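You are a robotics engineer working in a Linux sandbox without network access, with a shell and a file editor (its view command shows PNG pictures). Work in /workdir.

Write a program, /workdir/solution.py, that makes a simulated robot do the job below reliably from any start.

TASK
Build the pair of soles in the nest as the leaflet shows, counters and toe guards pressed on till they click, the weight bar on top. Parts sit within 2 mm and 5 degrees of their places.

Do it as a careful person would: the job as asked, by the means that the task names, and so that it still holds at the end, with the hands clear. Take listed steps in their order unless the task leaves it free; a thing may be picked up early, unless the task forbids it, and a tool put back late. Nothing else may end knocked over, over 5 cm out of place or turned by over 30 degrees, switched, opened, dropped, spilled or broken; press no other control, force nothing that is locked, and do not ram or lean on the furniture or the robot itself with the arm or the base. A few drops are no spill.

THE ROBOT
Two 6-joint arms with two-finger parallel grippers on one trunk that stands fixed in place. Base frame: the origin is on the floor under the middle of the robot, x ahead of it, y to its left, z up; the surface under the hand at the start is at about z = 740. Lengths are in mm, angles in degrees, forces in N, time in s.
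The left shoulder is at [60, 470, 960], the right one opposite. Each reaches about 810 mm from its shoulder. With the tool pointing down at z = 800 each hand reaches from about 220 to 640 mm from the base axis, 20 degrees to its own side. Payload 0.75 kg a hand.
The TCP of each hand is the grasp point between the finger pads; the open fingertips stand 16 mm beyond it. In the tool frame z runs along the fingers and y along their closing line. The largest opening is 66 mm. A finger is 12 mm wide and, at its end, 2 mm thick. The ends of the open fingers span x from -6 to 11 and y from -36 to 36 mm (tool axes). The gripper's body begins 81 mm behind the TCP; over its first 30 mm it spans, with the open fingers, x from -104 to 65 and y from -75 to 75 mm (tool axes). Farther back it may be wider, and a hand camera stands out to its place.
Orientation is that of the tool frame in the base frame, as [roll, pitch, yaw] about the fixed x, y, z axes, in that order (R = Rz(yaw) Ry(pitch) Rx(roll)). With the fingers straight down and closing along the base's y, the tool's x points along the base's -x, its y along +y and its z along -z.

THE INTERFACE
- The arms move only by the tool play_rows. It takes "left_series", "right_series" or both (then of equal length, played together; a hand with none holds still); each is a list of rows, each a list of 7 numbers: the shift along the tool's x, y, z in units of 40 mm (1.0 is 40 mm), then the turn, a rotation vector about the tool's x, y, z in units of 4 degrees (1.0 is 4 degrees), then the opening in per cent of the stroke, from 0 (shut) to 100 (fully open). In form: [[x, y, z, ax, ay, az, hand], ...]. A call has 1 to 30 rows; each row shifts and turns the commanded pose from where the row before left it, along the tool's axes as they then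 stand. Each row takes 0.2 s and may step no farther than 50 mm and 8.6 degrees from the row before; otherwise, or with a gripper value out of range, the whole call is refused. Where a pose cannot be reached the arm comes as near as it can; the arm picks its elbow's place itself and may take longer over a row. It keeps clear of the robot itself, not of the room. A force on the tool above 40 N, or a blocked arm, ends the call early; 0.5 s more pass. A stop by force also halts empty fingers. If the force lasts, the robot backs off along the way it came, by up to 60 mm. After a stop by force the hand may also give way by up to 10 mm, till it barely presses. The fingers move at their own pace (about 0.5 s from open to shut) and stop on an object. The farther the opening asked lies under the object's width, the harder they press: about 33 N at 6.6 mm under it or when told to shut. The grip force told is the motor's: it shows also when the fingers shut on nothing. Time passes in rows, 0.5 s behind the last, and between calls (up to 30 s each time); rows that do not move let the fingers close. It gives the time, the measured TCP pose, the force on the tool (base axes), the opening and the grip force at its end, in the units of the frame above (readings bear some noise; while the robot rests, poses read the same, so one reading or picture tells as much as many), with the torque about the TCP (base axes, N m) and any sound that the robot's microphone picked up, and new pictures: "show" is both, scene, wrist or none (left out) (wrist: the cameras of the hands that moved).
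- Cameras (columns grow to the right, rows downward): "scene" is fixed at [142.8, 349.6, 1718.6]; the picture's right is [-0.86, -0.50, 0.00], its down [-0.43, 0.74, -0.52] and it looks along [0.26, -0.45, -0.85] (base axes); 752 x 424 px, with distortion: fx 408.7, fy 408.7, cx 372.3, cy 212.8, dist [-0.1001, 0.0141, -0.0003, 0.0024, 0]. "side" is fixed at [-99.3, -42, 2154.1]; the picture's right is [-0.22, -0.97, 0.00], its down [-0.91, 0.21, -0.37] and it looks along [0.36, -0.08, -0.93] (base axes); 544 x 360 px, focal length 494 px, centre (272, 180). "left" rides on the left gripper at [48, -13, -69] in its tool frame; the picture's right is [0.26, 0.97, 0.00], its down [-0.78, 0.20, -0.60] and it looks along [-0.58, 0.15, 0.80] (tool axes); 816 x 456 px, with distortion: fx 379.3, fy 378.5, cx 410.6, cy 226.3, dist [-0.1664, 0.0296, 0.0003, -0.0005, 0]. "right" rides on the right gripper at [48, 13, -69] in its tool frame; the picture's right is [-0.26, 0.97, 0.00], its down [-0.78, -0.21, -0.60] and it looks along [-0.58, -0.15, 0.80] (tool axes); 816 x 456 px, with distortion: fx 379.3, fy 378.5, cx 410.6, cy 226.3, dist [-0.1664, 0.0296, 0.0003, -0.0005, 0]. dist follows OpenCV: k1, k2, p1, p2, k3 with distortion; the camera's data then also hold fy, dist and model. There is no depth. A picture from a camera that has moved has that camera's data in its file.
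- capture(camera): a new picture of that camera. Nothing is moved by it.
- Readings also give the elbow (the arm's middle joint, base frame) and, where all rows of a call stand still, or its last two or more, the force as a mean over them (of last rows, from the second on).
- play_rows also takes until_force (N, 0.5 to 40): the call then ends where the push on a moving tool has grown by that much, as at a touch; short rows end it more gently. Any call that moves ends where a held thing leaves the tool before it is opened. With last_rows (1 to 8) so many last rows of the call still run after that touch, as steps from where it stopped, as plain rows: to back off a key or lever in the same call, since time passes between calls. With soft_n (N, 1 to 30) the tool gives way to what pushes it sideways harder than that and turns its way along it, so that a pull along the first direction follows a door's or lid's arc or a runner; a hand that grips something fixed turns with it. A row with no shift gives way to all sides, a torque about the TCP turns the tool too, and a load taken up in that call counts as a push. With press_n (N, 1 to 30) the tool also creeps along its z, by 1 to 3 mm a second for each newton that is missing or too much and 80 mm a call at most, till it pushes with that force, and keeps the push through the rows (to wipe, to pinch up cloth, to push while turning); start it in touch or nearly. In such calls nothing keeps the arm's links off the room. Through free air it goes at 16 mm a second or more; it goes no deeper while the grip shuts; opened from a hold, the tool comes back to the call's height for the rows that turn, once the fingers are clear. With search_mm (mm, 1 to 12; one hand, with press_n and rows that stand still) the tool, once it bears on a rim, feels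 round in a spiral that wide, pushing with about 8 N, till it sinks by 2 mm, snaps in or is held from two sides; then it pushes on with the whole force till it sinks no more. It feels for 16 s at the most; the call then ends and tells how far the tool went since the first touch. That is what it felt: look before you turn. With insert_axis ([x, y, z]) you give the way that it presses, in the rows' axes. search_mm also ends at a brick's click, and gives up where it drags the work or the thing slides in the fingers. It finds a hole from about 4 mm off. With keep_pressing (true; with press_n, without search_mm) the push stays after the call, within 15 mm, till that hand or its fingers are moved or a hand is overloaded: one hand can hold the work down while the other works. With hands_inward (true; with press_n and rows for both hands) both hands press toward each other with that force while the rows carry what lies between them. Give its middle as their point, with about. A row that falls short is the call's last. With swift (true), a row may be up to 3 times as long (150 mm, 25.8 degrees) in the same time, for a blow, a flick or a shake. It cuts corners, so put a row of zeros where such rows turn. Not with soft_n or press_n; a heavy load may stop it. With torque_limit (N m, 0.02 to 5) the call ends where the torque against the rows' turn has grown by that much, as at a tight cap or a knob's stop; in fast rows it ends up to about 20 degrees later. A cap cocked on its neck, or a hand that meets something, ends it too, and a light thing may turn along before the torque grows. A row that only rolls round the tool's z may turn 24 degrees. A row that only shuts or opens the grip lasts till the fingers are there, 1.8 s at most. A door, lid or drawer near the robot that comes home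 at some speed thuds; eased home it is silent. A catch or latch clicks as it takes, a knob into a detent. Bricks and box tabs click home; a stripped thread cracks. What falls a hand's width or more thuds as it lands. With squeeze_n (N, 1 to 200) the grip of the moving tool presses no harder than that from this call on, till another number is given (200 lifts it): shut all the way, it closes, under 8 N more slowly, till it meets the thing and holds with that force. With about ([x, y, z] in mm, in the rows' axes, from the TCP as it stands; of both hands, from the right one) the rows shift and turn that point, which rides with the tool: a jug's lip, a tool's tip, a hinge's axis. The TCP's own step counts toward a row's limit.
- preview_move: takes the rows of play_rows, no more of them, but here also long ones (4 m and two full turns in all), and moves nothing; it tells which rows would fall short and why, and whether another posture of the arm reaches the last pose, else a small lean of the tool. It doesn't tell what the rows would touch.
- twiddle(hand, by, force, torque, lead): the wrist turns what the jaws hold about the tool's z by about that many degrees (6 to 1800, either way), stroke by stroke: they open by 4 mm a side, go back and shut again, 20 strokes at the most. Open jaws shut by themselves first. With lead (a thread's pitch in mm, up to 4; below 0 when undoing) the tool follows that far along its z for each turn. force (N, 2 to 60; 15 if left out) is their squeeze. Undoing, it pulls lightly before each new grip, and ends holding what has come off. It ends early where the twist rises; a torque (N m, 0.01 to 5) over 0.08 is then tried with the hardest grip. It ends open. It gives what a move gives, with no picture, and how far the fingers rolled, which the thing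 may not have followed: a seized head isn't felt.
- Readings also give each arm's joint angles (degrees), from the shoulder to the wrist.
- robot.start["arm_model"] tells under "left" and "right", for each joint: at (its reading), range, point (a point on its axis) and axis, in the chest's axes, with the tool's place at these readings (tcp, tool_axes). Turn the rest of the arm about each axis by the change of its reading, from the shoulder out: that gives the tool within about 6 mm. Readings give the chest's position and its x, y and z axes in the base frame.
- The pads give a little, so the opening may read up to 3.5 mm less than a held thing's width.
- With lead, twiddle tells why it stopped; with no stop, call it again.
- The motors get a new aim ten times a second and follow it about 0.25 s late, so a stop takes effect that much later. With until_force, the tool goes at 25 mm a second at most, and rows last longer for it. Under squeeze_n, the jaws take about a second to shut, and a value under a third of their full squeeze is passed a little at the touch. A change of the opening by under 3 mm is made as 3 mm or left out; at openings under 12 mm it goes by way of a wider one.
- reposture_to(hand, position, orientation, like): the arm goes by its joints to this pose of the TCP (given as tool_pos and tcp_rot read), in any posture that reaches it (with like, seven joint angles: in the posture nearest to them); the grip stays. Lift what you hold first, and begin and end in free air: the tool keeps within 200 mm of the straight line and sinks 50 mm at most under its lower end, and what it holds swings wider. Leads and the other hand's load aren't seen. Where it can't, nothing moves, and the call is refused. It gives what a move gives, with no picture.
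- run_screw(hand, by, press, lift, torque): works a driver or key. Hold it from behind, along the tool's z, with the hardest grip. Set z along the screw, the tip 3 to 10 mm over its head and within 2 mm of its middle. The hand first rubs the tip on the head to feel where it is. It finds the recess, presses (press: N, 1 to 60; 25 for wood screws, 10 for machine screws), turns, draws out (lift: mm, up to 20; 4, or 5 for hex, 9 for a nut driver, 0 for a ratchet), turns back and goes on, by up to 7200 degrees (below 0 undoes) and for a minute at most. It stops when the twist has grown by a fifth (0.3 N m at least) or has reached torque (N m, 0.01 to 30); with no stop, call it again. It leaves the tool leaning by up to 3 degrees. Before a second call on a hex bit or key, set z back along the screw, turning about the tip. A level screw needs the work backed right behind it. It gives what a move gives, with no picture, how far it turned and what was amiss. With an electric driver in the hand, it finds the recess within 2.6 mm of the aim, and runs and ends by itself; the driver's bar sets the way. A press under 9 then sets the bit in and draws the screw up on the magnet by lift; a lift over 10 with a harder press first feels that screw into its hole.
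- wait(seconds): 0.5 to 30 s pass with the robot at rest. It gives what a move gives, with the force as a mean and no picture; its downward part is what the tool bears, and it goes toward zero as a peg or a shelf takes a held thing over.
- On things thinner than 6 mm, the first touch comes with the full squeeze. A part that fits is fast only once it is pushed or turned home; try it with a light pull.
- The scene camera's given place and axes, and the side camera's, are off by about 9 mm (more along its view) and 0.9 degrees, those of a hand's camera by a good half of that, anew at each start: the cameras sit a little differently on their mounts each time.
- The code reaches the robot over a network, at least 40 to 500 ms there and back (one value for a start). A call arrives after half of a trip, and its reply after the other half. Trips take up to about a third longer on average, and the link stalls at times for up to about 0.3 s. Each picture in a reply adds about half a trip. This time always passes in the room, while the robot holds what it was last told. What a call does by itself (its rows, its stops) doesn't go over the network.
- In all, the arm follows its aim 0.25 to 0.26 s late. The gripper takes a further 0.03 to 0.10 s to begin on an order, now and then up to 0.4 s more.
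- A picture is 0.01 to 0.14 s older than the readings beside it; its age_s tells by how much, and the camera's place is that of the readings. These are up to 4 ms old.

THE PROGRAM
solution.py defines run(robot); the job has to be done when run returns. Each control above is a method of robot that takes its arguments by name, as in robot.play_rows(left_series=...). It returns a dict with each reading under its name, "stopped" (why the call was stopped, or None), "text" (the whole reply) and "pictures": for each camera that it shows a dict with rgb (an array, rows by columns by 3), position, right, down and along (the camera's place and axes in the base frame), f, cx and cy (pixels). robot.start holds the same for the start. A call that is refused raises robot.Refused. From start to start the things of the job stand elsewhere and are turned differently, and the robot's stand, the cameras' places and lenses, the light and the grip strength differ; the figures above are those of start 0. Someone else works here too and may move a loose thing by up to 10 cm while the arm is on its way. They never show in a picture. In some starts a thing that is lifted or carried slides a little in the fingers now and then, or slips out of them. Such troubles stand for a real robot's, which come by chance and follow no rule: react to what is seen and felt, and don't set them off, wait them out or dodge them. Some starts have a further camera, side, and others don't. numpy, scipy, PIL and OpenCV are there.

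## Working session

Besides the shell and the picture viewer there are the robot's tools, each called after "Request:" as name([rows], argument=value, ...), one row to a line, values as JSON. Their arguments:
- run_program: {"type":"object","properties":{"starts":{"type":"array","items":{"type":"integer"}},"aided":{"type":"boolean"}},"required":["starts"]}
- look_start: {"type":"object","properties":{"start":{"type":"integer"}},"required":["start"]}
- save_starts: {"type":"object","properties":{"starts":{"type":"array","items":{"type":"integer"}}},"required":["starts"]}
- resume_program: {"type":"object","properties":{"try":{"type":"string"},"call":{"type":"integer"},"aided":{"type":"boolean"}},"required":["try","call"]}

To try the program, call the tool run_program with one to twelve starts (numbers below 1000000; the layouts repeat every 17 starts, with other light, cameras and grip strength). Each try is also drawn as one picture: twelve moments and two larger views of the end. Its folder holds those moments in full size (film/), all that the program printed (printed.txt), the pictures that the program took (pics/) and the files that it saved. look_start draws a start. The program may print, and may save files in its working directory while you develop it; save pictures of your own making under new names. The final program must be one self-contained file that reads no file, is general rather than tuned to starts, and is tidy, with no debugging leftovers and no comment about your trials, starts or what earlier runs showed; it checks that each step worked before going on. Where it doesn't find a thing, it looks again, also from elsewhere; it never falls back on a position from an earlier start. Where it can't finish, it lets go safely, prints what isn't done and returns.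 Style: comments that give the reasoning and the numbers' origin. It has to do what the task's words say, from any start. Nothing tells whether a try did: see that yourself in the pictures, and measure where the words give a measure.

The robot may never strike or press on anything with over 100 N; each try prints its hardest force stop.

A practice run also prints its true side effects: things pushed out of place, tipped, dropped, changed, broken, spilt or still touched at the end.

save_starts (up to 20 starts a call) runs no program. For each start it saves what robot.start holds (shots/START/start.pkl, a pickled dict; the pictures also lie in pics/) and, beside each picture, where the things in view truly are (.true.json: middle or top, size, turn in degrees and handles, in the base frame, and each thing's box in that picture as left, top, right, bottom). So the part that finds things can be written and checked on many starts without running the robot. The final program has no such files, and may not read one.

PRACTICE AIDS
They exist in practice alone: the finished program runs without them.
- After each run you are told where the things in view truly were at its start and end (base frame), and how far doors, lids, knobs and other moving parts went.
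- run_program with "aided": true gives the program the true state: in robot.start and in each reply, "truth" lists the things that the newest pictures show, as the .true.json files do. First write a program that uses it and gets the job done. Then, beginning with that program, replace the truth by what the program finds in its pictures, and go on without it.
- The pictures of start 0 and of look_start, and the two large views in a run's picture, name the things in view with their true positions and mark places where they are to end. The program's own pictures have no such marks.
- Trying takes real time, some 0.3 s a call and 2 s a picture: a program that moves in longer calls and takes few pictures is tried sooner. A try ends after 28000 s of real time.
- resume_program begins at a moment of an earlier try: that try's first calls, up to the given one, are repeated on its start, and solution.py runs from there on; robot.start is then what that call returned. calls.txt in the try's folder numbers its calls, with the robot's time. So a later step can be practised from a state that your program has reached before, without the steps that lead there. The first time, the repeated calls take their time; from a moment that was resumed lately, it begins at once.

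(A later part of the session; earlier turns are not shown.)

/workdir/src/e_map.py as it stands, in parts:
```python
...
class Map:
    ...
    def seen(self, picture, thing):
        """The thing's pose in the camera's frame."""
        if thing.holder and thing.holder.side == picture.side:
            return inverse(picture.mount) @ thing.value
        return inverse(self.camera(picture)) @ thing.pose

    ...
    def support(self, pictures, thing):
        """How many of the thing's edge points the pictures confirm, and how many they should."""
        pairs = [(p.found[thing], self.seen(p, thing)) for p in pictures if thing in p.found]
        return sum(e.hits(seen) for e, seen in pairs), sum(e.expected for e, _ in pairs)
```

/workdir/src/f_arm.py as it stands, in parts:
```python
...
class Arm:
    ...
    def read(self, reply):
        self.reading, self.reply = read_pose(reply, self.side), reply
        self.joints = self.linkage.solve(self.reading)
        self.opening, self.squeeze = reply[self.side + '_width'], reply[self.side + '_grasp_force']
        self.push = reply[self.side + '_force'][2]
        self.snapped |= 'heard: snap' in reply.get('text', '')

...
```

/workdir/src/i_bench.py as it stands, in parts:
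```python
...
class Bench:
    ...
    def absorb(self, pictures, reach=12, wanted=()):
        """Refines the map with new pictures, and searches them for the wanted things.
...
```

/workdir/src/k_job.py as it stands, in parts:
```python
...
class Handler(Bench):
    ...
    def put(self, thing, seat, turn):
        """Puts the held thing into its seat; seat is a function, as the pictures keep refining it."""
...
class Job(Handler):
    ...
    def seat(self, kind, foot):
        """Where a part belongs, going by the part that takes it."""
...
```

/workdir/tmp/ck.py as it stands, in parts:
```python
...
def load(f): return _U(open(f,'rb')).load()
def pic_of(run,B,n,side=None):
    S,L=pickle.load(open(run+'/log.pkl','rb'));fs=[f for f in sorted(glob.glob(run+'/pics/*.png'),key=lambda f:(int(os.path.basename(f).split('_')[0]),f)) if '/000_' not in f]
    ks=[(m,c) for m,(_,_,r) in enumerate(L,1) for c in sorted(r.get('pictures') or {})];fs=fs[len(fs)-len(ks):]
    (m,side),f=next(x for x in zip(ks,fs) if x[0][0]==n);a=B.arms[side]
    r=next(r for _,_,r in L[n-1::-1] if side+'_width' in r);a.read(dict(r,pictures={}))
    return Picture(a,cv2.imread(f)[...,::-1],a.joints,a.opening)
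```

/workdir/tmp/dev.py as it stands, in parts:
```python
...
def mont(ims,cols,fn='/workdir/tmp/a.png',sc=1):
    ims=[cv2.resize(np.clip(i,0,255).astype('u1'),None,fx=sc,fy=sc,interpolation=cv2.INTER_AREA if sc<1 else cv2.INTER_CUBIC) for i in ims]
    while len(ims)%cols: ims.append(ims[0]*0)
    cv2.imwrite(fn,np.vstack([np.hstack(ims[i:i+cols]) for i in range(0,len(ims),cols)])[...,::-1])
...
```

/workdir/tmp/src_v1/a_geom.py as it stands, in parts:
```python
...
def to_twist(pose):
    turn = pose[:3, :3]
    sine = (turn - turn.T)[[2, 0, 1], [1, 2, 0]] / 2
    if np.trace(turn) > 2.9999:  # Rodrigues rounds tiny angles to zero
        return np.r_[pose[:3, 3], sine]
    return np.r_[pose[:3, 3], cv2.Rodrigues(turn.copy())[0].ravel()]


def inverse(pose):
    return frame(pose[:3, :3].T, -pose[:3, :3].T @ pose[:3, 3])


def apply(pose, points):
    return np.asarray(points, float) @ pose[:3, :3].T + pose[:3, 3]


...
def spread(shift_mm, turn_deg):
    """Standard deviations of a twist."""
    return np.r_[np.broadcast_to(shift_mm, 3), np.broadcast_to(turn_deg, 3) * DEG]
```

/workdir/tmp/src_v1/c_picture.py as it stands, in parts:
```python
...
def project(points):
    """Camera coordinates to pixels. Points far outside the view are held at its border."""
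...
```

```bash
cd /workdir && cat tmp/s.sh tmp/dev.py tmp/ck.py tmp/w2.py; ls runs | tail -20; tmp/s.sh 019_start5 0 200 all | cut -c1-200 | head -150
```

```text
#!/bin/bash
# usage: s.sh run from to [all]
f=$(ls -d /workdir/runs/$1*)/out.txt
awk -v a=$2 -v b=$3 '($1+0>=a && $1+0<=b && $1 ~ /^[0-9]+$/){p=1} ($1 ~ /^[0-9]+$/ && $1+0>b){p=0} p' $f | sed -E 's/np.float64\((-?[0-9]+\.[0-9]{0,2})[0-9e-]*\)/\1/g; s/ +/ /g; s/\[ /[/g; s/ \]/]/g' | (if [ -z "$4" ]; then grep -v -E "servo| dip "; else cat; fi) | cut -c1-170
import sys,pickle,time,json,glob,types
for _f in sorted(glob.glob('/workdir/src/[a-'+globals().get('UPTO','z')+']_*.py')): exec(compile(open(_f).read(),_f,'exec'))
sys.path.insert(0,'/workdir/tmp');from tr import truth
from scipy.spatial.transform import Rotation as Rot
np.set_printoptions(precision=2,suppress=True,linewidth=200)
_,FX,_=pickle.load(open('/workdir/tmp/fing2.pkl','rb'))
def mont(ims,cols,fn='/workdir/tmp/a.png',sc=1):
    ims=[cv2.resize(np.clip(i,0,255).astype('u1'),None,fx=sc,fy=sc,interpolation=cv2.INTER_AREA if sc<1 else cv2.INTER_CUBIC) for i in ims]
    while len(ims)%cols: ims.append(ims[0]*0)
    cv2.imwrite(fn,np.vstack([np.hstack(ims[i:i+cols]) for i in range(0,len(ims),cols)])[...,::-1])
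def overlay(W,pic,sc=1,text='',crop=None):
    im=cv2.resize((np.sqrt(np.clip(pic.image,0,255)/255)*255).astype('u1'),None,fx=sc,fy=sc,interpolation=cv2.INTER_CUBIC);cam=W.camera(pic);scene=[(t,cam@W.seen(pic,t)) for t in W.things];lab=pic.draw(cam,scene)
    big=cv2.resize(lab//2,None,fx=sc,fy=sc,interpolation=cv2.INTER_NEAREST)
    for k,t in enumerate(W.things):
        e=pic.edges(cam,scene,lab,k,3);seen=W.seen(pic,t)
        for u,m in zip(project(apply(seen,e.points)),e.misses(seen)): cv2.circle(im,tuple(np.rint((u+.5)*sc-.5).astype(int)),1,(0,255,0) if abs(m)<1 else (255,0,0),-1)
        if len(e.points)<.5*e.expected or not e.expected:
            cs,_=cv2.findContours((big==k+1).astype('u1'),cv2.RETR_LIST,cv2.CHAIN_APPROX_NONE);cv2.drawContours(im,cs,-1,(255,0,255),1)
    if crop: im=im[crop[0]*sc:crop[1]*sc,crop[2]*sc:crop[3]*sc].copy()
    cv2.putText(im,text,(5,20),0,.6,(255,255,0),2)
    return im
NS=types.SimpleNamespace
exec(open('/workdir/tmp/dev.py').read());_ov=overlay;exec(open('/workdir/tmp/logger.py').read())
def load(f): return _U(open(f,'rb')).load()
def pic_of(run,B,n,side=None):
    S,L=pickle.load(open(run+'/log.pkl','rb'));fs=[f for f in sorted(glob.glob(run+'/pics/*.png'),key=lambda f:(int(os.path.basename(f).split('_')[0]),f)) if '/000_' not in f]
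    ks=[(m,c) for m,(_,_,r) in enumerate(L,1) for c in sorted(r.get('pictures') or {})];fs=fs[len(fs)-len(ks):]
    (m,side),f=next(x for x in zip(ks,fs) if x[0][0]==n);a=B.arms[side]
    r=next(r for _,_,r in L[n-1::-1] if side+'_width' in r);a.read(dict(r,pictures={}))
    return Picture(a,cv2.imread(f)[...,::-1],a.joints,a.opening)
exec(open('/workdir/tmp/ck.py').read())
def width_fit(B,pics,t):
    out=[]
    for sh in (1.02,1.0,.98,.96,.94,.92):
        v0=t.value
        t.shape=SHAPES[t.name].squashed(frame(),sh)
        r=[]
        for p in pics:
            s=Sighting(p,B.map.camera(p),t,flat(*v0[:2,3],748.2,yaw_of(v0)),spread((3,3,.01),(.01,.01,3)),B.others())
            r.append((s.hits,s.edges.expected,round(float(np.abs(s.edges.misses(inverse(B.map.camera(p))@s.pose)).mean()),2)))
        out.append((sh,r))
    t.shape=SHAPES[t.name];return out
for run,ck,ns,name in [('runs/019_start5','0057',(55,57),'left outsole'),('runs/019_start5','0074',(73,74),'left outsole'),('runs/019_start5','0074',(73,74),'right outsole'),('runs/019_start5','0103',(102,103),'right outsole')]:
    B=load(glob.glob(f'{run}/ck/{ck}*')[0]);t=next(p for p in B.parts if p.name==name)
    S,L=pickle.load(open(run+'/log.pkl','rb'));ns=[m for m in range(ns[0]-1,ns[1]+1) if L[m-1][2].get('pictures')]
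    pics=[pic_of(run,B,n) for n in ns];print(run,ck,name,ns)
    for r in width_fit(B,pics,t): print('  ',r)
012_start4
012_start5
012_start6
013_start5
014_start4
015_start1
015_start2
015_start3
016_start1
016_start2
017_start1
017_start2
018_start1
018_start2
019_start10
019_start13
019_start5
019_start6
019_start8
019_start9
 34 141 left outsole [329.48 108.5 740.23]
 34 141 right outsole [302.4 -326.34 740.24]
 34 141 left midsole [311.24 214.81 739.91]
 34 141 right midsole [294.23 -436.5 739.94]
 34 141 shank [562.24 403.86 739.63]
 34 141 shank [548.47 -498.46 739.54]
 34 141 heel cushion [507.37 152.66 740.02]
 34 141 heel cushion [493.23 -399.09 740.02]
 34 141 side pad [557.37 176.89 739.96]
 34 141 side pad [444.88 -490.03 739.98]
 34 141 ball pad [655.02 150.24 739.95]
 34 141 ball pad [625.77 -486.86 739.93]
 34 141 left toe guard [529.34 -26.62 740.08]
 34 141 right toe guard [608.66 -415.22 739.99]
 34 141 left heel counter [533.21 80. 740.12]
 34 141 right heel counter [487.2 -307.22 740.13]
 34 141 left insole [370.79 344.72 750.61]
 34 141 right insole [296.67 -524.17 750.29]
 34 141 weight bar [473.26 -105.41 739.69]
 34 141 outsole left [329.48 108.5 740.23] cost 4.77 left -20.0
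 35 177 view (74, 82) [-0.5 -1.03 0. -0. 0. 0.06] [328.9 107.52 740.24]
 36 180 view (64, 66) [-0.04 0.04 -0. 0. -0. -0.02] [328.86 107.56 740.24]
 36 180 servo [0.74 0.47] 0.9 1.37
 38 184 dip -1.21 -0.1
 39 187 grip 38.4 51.0 13.8 [0.83 0.11 -0.23] 1.0
 41 192 held (26, 29) [0.05 -0.71 -0.46 -0.02 0.57 -0.68] 36.0 [0.14 -0.35 0.04 -0.08 0.03 0.05]
 41 192 servo [-0.56 -2.41] 3.14 2.83
 42 195 servo [-0.83 -0.86] 1.25 -1.63
 43 197 servo [0.24 -0.38] 0.47 -1.85
 44 197 held (28, 28) [0.21 0.3 -0.27 -0.74 -0.56 0.15] 36.0 [0.05 -0.34 0.01 -0.15 -0.01 -0.05]
 44 197 servo [-0.02 -0.66] 1.25 -2.79
 45 201 servo [0.95 -0.29] 1.07 -0.71
 46 203 servo [0.71 -0.3] 0.87 -0.5
 47 204 servo [-0.79 0.49] 1.61 -0.04
 48 206 servo [-0.65 0.39] 0.95 0.03
 49 208 servo [-0.22 0.57] 0.61 0.1
 50 208 held (29, 29) [0.51 0.08 -0.11 -0.66 0.04 -0.01] 36.0 [0.15 -0.22 0.2 -0.11 0. -0.03]
 50 208 servo [-0.64 0.43] 0.8 -0.43
 51 211 servo [-0.04 -0.28] 0.73 -0.76
 52 211 held (30, 30) [0.36 0.1 -0.13 -0.29 0.09 0.06] 36.0 [0.04 -0.25 0.03 -0.04 0.01 -0.01]
 52 211 servo [-0.42 -0.25] 0.87 -0.97
 52 211 let go (1.05, 6.75) [0.44 0.47 5.92 -0.96 0.25 0.26]
 53 213 opened [-1.49 -0.06 0.54]
 57 231 after (166, 229) (1.15, 1.71) [-0.51 -0.52 1.25 -0.65 -0.02 -0.28] [323.41 -55.87 749.24]
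 57 231 RESULT outsole left True
 57 231 outsole right [303.17 -326.82 740.25] cost 1.52 right 0.0
 58 235 view (93, 95) [-0.3 0.41 -0.01 -0.01 0.01 -0.04] [302.84 -326.43 740.24]
 59 238 view (95, 98) [-0.03 0.01 0. -0. 0. 0.11] [302.81 -326.43 740.24]
 59 238 servo [-1.5 -0.5] 1.74 0.62
 60 240 servo [-0.94 -0.27] 1.14 0.68
 62 244 dip 0.29 0.8
 63 246 grip 43.9 51.0 6.4 [0.35 -0.98 0.69] 0.2
 65 252 held (52, 71) [0.65 -0.79 -0.84 -3.07 -0.71 -1.38] 36.4 [-0.07 0.13 -0.17 0.03 0.01 0.06]
 65 252 servo [-1.36 3.47] 6.38 7.75
 66 255 servo [0.12 0.02] 0.37 -1.35
 67 255 held (68, 72) [0.42 -0.07 -0.42 -0.16 0.21 0.07] 36.4 [0.2 0.23 -0.29 0.01 0.02 0.06]
 67 255 servo [0.08 -0.04] 0.41 -2.01
 68 258 servo [-0.21 2.03] 2.2 -0.93
 69 260 servo [0.33 0.55] 0.65 -0.99
 70 260 held (69, 72) [0.42 -0.05 -0.3 -0.1 0.14 0.04] 36.4 [0.16 0.22 -0.2 -0.01 0.04 0.06]
 70 260 servo [-0.03 0.54] 0.56 -1.67
 70 260 let go (0.88, 5.25) [0.2 -0.74 4.78 -0.05 0.27 0.07]
 71 262 opened [-0.33 1.55 2.66]
 74 273 after (179, 221) (1.81, 1.27) [0.21 0.03 0.49 -0.96 0.23 1.02] [324.08 -156.07 748.51]
 74 273 RESULT outsole right True
 74 273 midsole left [310.91 214.45 739.96] cost 4.08 left -10.0
 76 282 view (212, 212) [0.29 0.12 0.01 -0. -0. -0.02] [311.19 214.58 739.97]
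 77 285 view (215, 225) [0.19 -0.06 0. 0. -0. 0.05] [311.39 214.52 739.97]
 77 285 servo [-0.34 2.08] 2.11 2.38
 78 288 servo [0.24 0.92] 0.97 1.1
 80 292 grip 41.5 41.8 15.0 [0.91 0.69 1.1] 1.4
 82 298 held (162, 162) [-0.45 -0.33 -0.4 -0.11 -0.27 -0.58] 41.5 [-0.02 0.12 0.13 -0.01 -0. 0.]
 82 298 servo [-0.9 -2.95] 3.59 2.81
 83 301 servo [0.07 -2.24] 2.56 -3.23
 84 304 servo [0.51 -2.12] 2.36 -3.81
 85 306 servo [0.04 0.59] 0.62 -1.8
 86 308 servo [-0.82 -0.13] 0.83 -1.76
 87 310 servo [0.19 0.52] 0.7 -1.64
 88 312 servo [-0.02 -0.45] 0.49 -1.4
 89 312 held (163, 163) [0.05 0.11 0.26 0.74 -0.15 -0.12] 41.5 [0.04 0.12 0.4 -0.01 -0.01 -0.]
 89 312 servo [-0.05 -0.58] 0.74 -1.77
 90 315 servo [-0.04 -1.98] 2.06 -3.92
 91 317 servo [0.26 -1.27] 1.36 -3.59
 92 320 servo [-1.06 -0.24] 1.18 -1.48
 93 322 servo [-0.06 -0.13] 0.25 -2.01
 94 324 servo [-0.48 -1.5] 1.6 -2.15
 95 326 servo [-0.99 0.61] 1.46 0.7
 96 328 servo [0.09 -0.86] 1.03 0.0
 97 330 servo [-0.53 0.45] 0.77 0.91
 98 330 held (164, 164) [-0.01 -0.01 0.08 0.15 -0.05 -0.06] 41.5 [-0.02 0.23 0.27 -0.02 -0. 0.01]
 98 330 servo [-0.57 0.3] 0.66 0.95
 98 330 let go (0.74, 10.06) [0.53 -0.88 9.87 0.19 -0.06 -0.01]
 99 333 opened [-0.09 0.5 0.71]
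 103 350 after (582, 582) (2.35, 0.16) [-2.34 -0.08 -0.55 1.23 0.17 -0.02] [323.21 -56.25 752.21]
 103 350 RESULT midsole left False
 103 350 midsole left [323.21 -56.25 752.21] cost 0.0 right 0.0
 104 354 view (239, 239) [0.22 0.03 -0.16 0.1 -0.06 -0.01] [323.44 -56.23 752.05]
 105 357 view (242, 242) [0.53 -0.07 -0.08 0.04 -0.01 0.08] [323.96 -56.29 751.98]
 105 357 servo [-0.68 -0.5] 0.94 -1.22
 107 362 grip 41.8 41.8 14.9 [0.5 -0.25 0.93] 0.4
 109 366 held (218, 231) [-0.35 -0.19 -0.64 0.98 0.02 -0.51] 41.5 [-0.35 -0.16 0.06 0.01 0.02 -0.03]
 109 366 servo [0.09 2.17] 3.39 9.78
 110 369 servo [-0.78 2.34] 2.84 -3.24
 111 371 servo [0.71 0.79] 1.55 -2.41
 112 374 servo [-0.21 0.29] 0.61 -0.92
 113 375 servo [0.24 0.09] 0.32 -1.03
 114 375 held (223, 231) [-0.01 -0.01 -0.03 -0.01 -0.01 -0.03] 41.5 [0.08 0.12 0.2 -0.02 -0.03 -0.04]
 114 375 servo [0.77 -0.14] 0.83 -0.94
 115 378 servo [-0.55 0.17] 0.71 -1.18
 116 380 servo [-0.31 -0.03] 0.33 -0.92
 117 380 held (222, 231) [0.03 -0.02 -0.04 -0.05 -0.01 -0.01] 41.5 [-0.01 -0.02 0.07 0.01 -0.03 -0.05]
 117 380 servo [-0.51 0.21] 0.58 -0.94
 117 380 let go (0.53, 8.19) [0.5 -0.37 7.91 -0.25 -0.11 -0.02]
 118 383 opened [1.1 0.38 1.39]
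 121 393 after (536, 536) (1.26, 0.01) [0.6 -0.01 -0.39 0.74 0.04 0.61] [324.1 -55.25 751.77]
 121 393 RESULT midsole left True
 121 393 midsole right [294.81 -437.13 739.98] cost 0.01 right 0.0
 122 399 view (223, 223) [-0.41 0.32 0.01 -0. -0. -0.09] [294.41 -436.8 739.99]
 123 402 view (229, 230) [-0.01 -0.16 0.02 0. -0.01 0.05] [294.4 -436.96 740.01]
 123 402 servo [-5.09 -1.42] 5.41 1.92
 124 405 servo [-2.42 -0.9] 2.75 0.37
 125 407 servo [-0.48 -0.81] 1.07 0.39
 127 411 grip 41.5 41.8 15.2 [1.13 0.04 0.92] 4.8
 129 417 held (204, 207) [0.44 0.14 0.15 -0.03 -0.54 -0.06] 41.5 [-0.33 -0.33 0.66 0.02 -0.08 -0.05]
 129 417 servo [-0.81 6.76] 7.07 7.01
 130 420 servo [-0.65 2.98] 3.27 -1.82
 131 422 servo [-0.69 0.52] 0.9 -1.6
 132 424 servo [-0.11 -0.46] 0.52 -1.06
 133 424 held (206, 208) [-0.02 0.03 0.02 -0.02 0.05 0.04] 41.5 [-0.25 -0.43 0.27 0.05 -0.1 0.01]
 133 424 servo [0.04 -0.2] 0.21 -0.62
 133 424 let go (0.73, 8.31) [-0.34 0.77 8.28 -0.03 0.01 0.01]
 134 426 opened [2.72 -0.97 1.39]
 137 437 after (512, 513) (3.10, 6.52) [-2.31 0.84 3.69 2.95 1.18 0.62] [321.94 -155.46 755.61]
 137 437 RESULT midsole right False
 137 437 midsole right [321.94 -155.46 755.61] cost 0.0 right 0.0
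 138 442 view (160, 160) [-0.15 0.08 0.07 0.15 0.11 -0.12] [321.79 -155.38 755.68]
 139 445 view (166, 166) [0.02 0.05 -0.08 0.12 0.04 0.04] [321.8 -155.33 755.6]
 139 445 servo [-1.58 -2.17] 2.78 0.57
 140 447 servo [-0.29 0.85] 0.91 -0.01
 142 451 grip 42.2 41.8 15.3 [-0.64 -0.17 -0.25] 0.6
 144 456 held (153, 155) [0.3 0.26 -0.02 0.06 0.58 0.07] 41.8 [-0.19 0.13 0.34 0.08 -0.02 0.03]
 144 456 servo [1.21 1.76] 2.16 8.78
 145 458 servo [-1.21 0.77] 1.58 -1.28
 146 460 servo [-0.4 0.13] 0.55 -1.55
 147 462 servo [0.25 -0.53] 0.87 -1.73
 148 464 servo [-1.21 -0.27] 1.33 -1.03
 149 466 servo [0.1 -0.07] 0.29 -1.65
 150 466 held (154, 155) [-0. 0. 0.01 -0.02 0.04 0.04] 41.8 [-0.22 0.2 0.31 0.08 -0.03 0.02]
 150 466 servo [-0.13 -0.15] 0.38 -1.72
 150 466 let go (0.62, 8.04) [0.35 0.42 7.59 -0.18 0.26 -0.1]
```

View /workdir/start0/pics/000_scene.png

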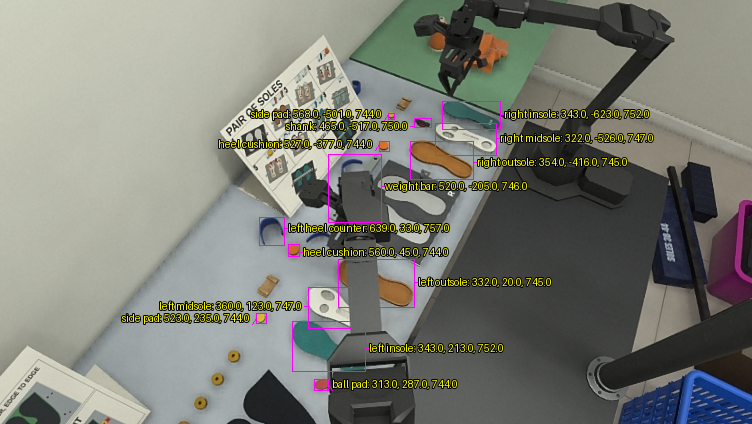

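```bash
cd /workdir && for s in 8 10 13 9 6; do echo == $s; tmp/s.sh 019_start$s 36 2000 | grep -E "after|RESULT|SETBACK|let go|cost" | head -24; done
```

```text
== 8
 46 174 outsole left [319.18 161.01 740.19] cost 0.27 left -10.0
 67 211 let go (0.94, 7.18) [0.57 -0.07 6.62 0.33 0.28 -0.36]
 71 221 after (179, 225) (1.99, 1.22) [0.02 -0.13 0.6 0.67 0.22 -1.07] [317.35 -6.21 748.56]
 71 221 RESULT outsole left True
 71 221 outsole right [303.36 -286.27 740.3] cost 0.0 right 0.0
 91 262 let go (0.61, 5.02) [-0.52 0.18 4.89 0.17 -0.01 0.06]
 95 272 after (187, 227) (1.70, 1.88) [0.23 -0.22 0.61 -1.4 -0.35 0.83] [316.85 -106.88 748.6]
 95 272 RESULT outsole right False
 95 272 outsole right [316.85 -106.88 748.6] cost 1.75 right -10.0
 115 302 let go (0.84, 9.54) [-0.15 0.47 7.45 2.25 -0.56 0.21]
 119 311 after (179, 227) (1.23, 2.53) [0.85 -0.56 1.02 -2.17 0.34 0.18] [317.13 -107.01 749.05]
 119 311 RESULT outsole right False
 119 311 outsole right [317.13 -107.01 749.05] cost 0.25 right -10.0
 137 342 let go (0.81, 6.49) [-0.34 0.33 5.63 0.38 0.45 -0.22]
 141 352 after (176, 228) (1.00, 2.59) [0.19 -0.33 1.07 -2.39 0.27 0.38] [316.41 -106.69 749.13]
 141 352 RESULT outsole right False
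 141 352 outsole right [316.41 -106.69 749.13] cost 0.25 right -10.0
 159 382 let go (0.29, 6.92) [-0.13 -0.17 6.27 0.3 0.34 -0.05]
 163 392 after (180, 228) (1.36, 2.85) [0.68 -0.6 1.07 -2.66 0.37 0.33] [316.72 -106.89 749.17]
 163 392 RESULT outsole right False
 163 392 outsole right [316.72 -106.89 749.17] cost 0.25 right -10.0
 182 423 let go (0.47, 7.46) [0.01 -0.11 6.3 1.53 -0.14 -0.21]
 186 433 after (178, 229) (1.43, 2.99) [0.51 -0.86 1.09 -3.01 0.33 0.28] [316.51 -107.07 749.19]
 186 433 RESULT outsole right False
== 10
 50 193 let go (0.47, 5.43) [0.33 -0.03 5.34 0.02 0.05 0.15]
 54 204 after (185, 231) (1.73, 1.82) [-0.3 -0.16 0.72 -1.62 0. -0.87] [316.25 -102.79 748.81]
 54 204 RESULT outsole left False
 54 204 outsole left [316.25 -102.79 748.81] cost 1.5 right 0.0
 64 225 let go (0.24, 5.96) [0.18 -0.15 5.8 0.13 0.07 0.]
 68 236 after (179, 218) (0.86, 4.81) [0.04 -0.49 1.62 -3.91 -0.58 -0.22] [316.66 -103.18 749.73]
 68 236 RESULT outsole left False
 68 236 outsole left [316.66 -103.18 749.73] cost 1.75 right -10.0
 86 268 let go (0.26, 7.04) [0.02 0.13 6.81 0.33 0.06 -0.08]
 90 278 after (181, 225) (0.38, 1.86) [0.13 -0.24 0.62 -1.89 0.03 -0.06] [316.71 -102.96 748.74]
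 90 278 RESULT outsole left False
 90 278 outsole left [316.71 -102.96 748.74] cost 1.5 right 0.0
 107 309 let go (0.63, 7.40) [0.41 0.04 7.19 0.05 0.12 -0.22]
 111 320 after (180, 217) (1.17, 3.63) [0.78 -0.12 1.33 -2.71 -0.49 -0.37] [317.41 -102.88 749.48]
 111 320 RESULT outsole left False
 111 320 outsole left [317.41 -102.88 749.48] cost 1.5 right 0.0
 125 346 let go (0.52, 6.00) [-0.14 -0.04 5.66 0.51 -0. -0.26]
 129 358 after (181, 219) (1.06, 2.48) [-0.2 -0.18 0.99 -1.67 -0.37 -0.49] [316.42 -102.95 749.16]
 129 358 RESULT outsole left False
 129 358 outsole left [316.42 -102.95 749.16] cost 1.5 right 0.0
 141 382 let go (0.55, 6.48) [0.25 -0.42 6.35 0.21 0. 0.03]
 145 393 after (179, 218) (1.03, 2.43) [0.58 -0.32 0.86 -1.85 -0.34 -0.29] [317.22 -103.13 749.05]
 145 393 RESULT outsole left False
 145 393 outsole left [317.22 -103.13 749.05] cost 1.5 right 0.0
== 13
 63 221 let go (0.89, 6.11) [0.37 0.61 5.33 -0.25 0.42 -0.11]
 67 232 after (174, 223) (1.92, 3.30) [0.32 -0.04 1.73 1.44 0.62 -1.07] [320.11 46.76 749.63]
 67 232 RESULT outsole left False
 67 232 outsole left [320.11 46.76 749.63] cost 0.0 left 0.0
 91 274 let go (0.76, 26.91) [0.18 -0.15 16.41 -1.79 -5.87 -0.1]
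 95 286 after (190, 221) (0.82, 1.67) [0.17 -0.18 1.03 0.58 -0.24 0.35] [319.9 46.68 748.96]
 95 286 RESULT outsole left True
 95 286 outsole right [267.86 -209.52 740.26] cost 1.5 right 0.0
 109 321 let go (0.47, 5.68) [0.14 -0.29 5.51 0.12 -0.08 -0.09]
 113 332 after (184, 225) (1.03, 0.32) [0.16 0.48 -0.02 -0.1 -0.19 0.31] [319.93 -53.55 747.95]
 113 332 RESULT outsole right True
 113 332 midsole left [273.3 305.21 739.88] cost 0.01 left 0.0
 136 381 let go (0.85, 7.63) [0.4 0.46 7.32 0.22 0.17 0.06]
 140 393 after (563, 563) (1.60, 5.73) [-1.39 -0.51 3.25 -2.83 0.95 -0.16] [318.83 45.97 755.58]
 140 393 RESULT midsole left False
 140 393 midsole left [318.83 45.97 755.58] cost 0.0 left 0.0
 150 415 let go (0.35, 7.60) [-0.1 0.13 7.33 0.08 0.16 -0.03]
 154 426 after (526, 526) (1.42, 6.54) [-1.34 -0.39 3.46 -4.94 -0.16 -0.] [320.16 46.57 755.64]
 154 426 RESULT midsole left False
 154 426 midsole left [320.16 46.57 755.64] cost 0.0 left 0.0
 172 461 let go (0.38, 8.86) [-0.17 -0.14 8.35 0.03 0.31 0.19]
 176 472 after (566, 566) (0.55, 0.71) [0.31 -0.04 -0.01 1.19 -0.02 -0.25] [320.01 47.86 752.13]
 176 472 RESULT midsole left True
 176 472 midsole right [280.73 -311.46 739.94] cost 0.02 right 0.0
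== 9
 56 212 let go (0.43, 7.99) [0.02 -0.41 7.73 -0.44 0.04 0.01]
 60 224 after (186, 226) (1.71, 1.61) [0.44 -0.02 0.55 -1.22 -0.24 -0.94] [320.29 -105.82 748.53]
 60 224 RESULT outsole left True
 60 224 outsole right [286.41 -373.75 740.33] cost 1.92 right 0.0
 79 262 let go (0.19, 5.43) [-0.01 0.14 5.1 0.44 -0.05 -0.03]
 83 274 after (188, 221) (1.10, 1.45) [-0.22 0.13 0.62 -0.75 -0.32 0.53] [319.58 -206.41 748.63]
 83 274 RESULT outsole right True
 83 274 midsole left [264.8 166.95 739.82] cost inf None None
 98 310 midsole left [360.36 79.77 740.] cost 2.35 right -20.0
 123 364 let go (0.31, 10.33) [-0.21 -0.52 10.22 -0.09 0.05 -0.07]
 127 376 after (573, 573) (1.31, 0.77) [-1.1 0.09 -0.78 2.83 0.16 0.29] [320.61 -105.78 751.88]
 127 376 RESULT midsole left True
 127 376 midsole right [352.15 -479.36 740.07] cost 0.01 right 0.0
 139 403 let go (0.47, 8.32) [-0.09 0.5 8.21 0.19 0.02 -0.08]
 143 415 after (532, 532) (1.10, 1.01) [-1.07 -0.12 0.21 -1.45 0.08 0.05] [319.42 -206.19 752.02]
 143 415 RESULT midsole right True
 143 415 shank left [603.36 207.85 739.25] cost 7.97 left -28.0
 161 458 let go (0.06, 8.78) [0. -0.09 8.62 1.13 -0.06 0.01]
 166 476 RESULT shank left True
 166 476 shank right [424.69 -365.68 739.66] cost 0.15 right 0.0
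 ## stopped stopped in row 7 (right hand): the force on the tool passed its limit at 40 N (the readings are from after the stop); the commanded pose is now the measured o
 190 526 SETBACK stopped in row 7 (right hand): the force on the tool passed its limit at 40 N (the readings are from after the stop); the commanded pose is now the measu
 191 528 SETBACK there is no room to set it down
 192 529 SETBACK there is no room to set it down
== 6
 45 192 outsole left [292.29 207.17 740.34] cost 1.52 left 0.0
 57 223 let go (0.37, 4.86) [-0.2 0.16 4.48 -0.39 -0.11 -0.08]
 61 235 after (187, 218) (1.94, 1.58) [0.73 0.22 0.74 0.78 -0.31 -0.87] [327.7 48.27 748.67]
 61 235 RESULT outsole left True
 61 235 outsole right [322.36 -215.13 740.25] cost 0.25 right -10.0
 73 266 let go (0.39, 5.48) [-0.36 -0.03 5.14 0.15 -0.18 -0.04]
 77 277 after (179, 223) (1.61, 0.87) [-0.13 0.19 0.34 -0.83 0.09 0.81] [327.92 -52.56 748.27]
 77 277 RESULT outsole right True
 77 277 midsole left [275.19 324.33 739.92] cost 0.0 left 0.0
 97 324 let go (0.63, 8.24) [0.6 -0.29 7.73 -0.15 -0.29 -0.03]
 101 336 after (571, 571) (0.77, -0.16) [0.1 0.63 -0.46 0.39 0.11 -0.08] [327.79 48.76 751.74]
 101 336 RESULT midsole left True
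 101 336 midsole right [299. -310.58 740.] cost 0.01 right 0.0
 117 371 let go (0.75, 7.62) [-0.65 0.42 7.23 -0.06 0.23 -0.04]
 121 383 after (537, 537) (0.67, 0.55) [-0.3 -0.06 -0.08 -0.82 -0.16 -0.32] [327.04 -52.78 751.97]
 121 383 RESULT midsole right True
 121 383 shank left [513.72 527.08 739.3] cost 0.21 left 0.0
 126 404 SETBACK it is not where it was
 126 404 shank left [414.62 805.53 734.47] cost inf None None
 129 419 SETBACK no arm can take the shank
 129 419 shank left [534.94 886.71 756.8] cost inf None None
 132 432 SETBACK no arm can take the shank
 132 432 shank left [691.41 966.39 747.42] cost inf None None
 135 446 SETBACK no arm can take the shank
```

```bash
cd /workdir && cat > tmp/w3.py <<'E'
exec(open('/workdir/tmp/ck.py').read())
run='runs/019_start10'
B=load(glob.glob(f'{run}/ck/0068*')[0]);t=next(p for p in B.parts if p.name=='left outsole')
S,L=pickle.load(open(run+'/log.pkl','rb'));ns=[m for m in range(65,69) if L[m-1][2].get('pictures')]
pics=[pic_of(run,B,n) for n in ns];print(ns)
B.map.put(t,B.seat('outsole','left'),spread((1,1,.01),(.01,.01,1)))
B.absorb(pics)
print(to_twist(inverse(B.seat('outsole','left'))@t.pose)/spread(1,1),B.map.support(pics,t))
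ims=[]
for p in pics:
    px=project(apply(B.map.seen(p,t),t.shape.cloud));c=px.mean(0).astype(int);y0=np.clip(c[1]-110,0,236);x0=np.clip(c[0]-200,0,416)
    ims.append(_ov(B.map,p,3,crop=(y0,y0+220,x0,x0+400)))
mont(ims,1)
E
python tmp/w3.py
```

```text
[67, 68]
[ 0.08 -0.29 -0.02 -0.   -0.01 -0.1 ] (174, 219)
```

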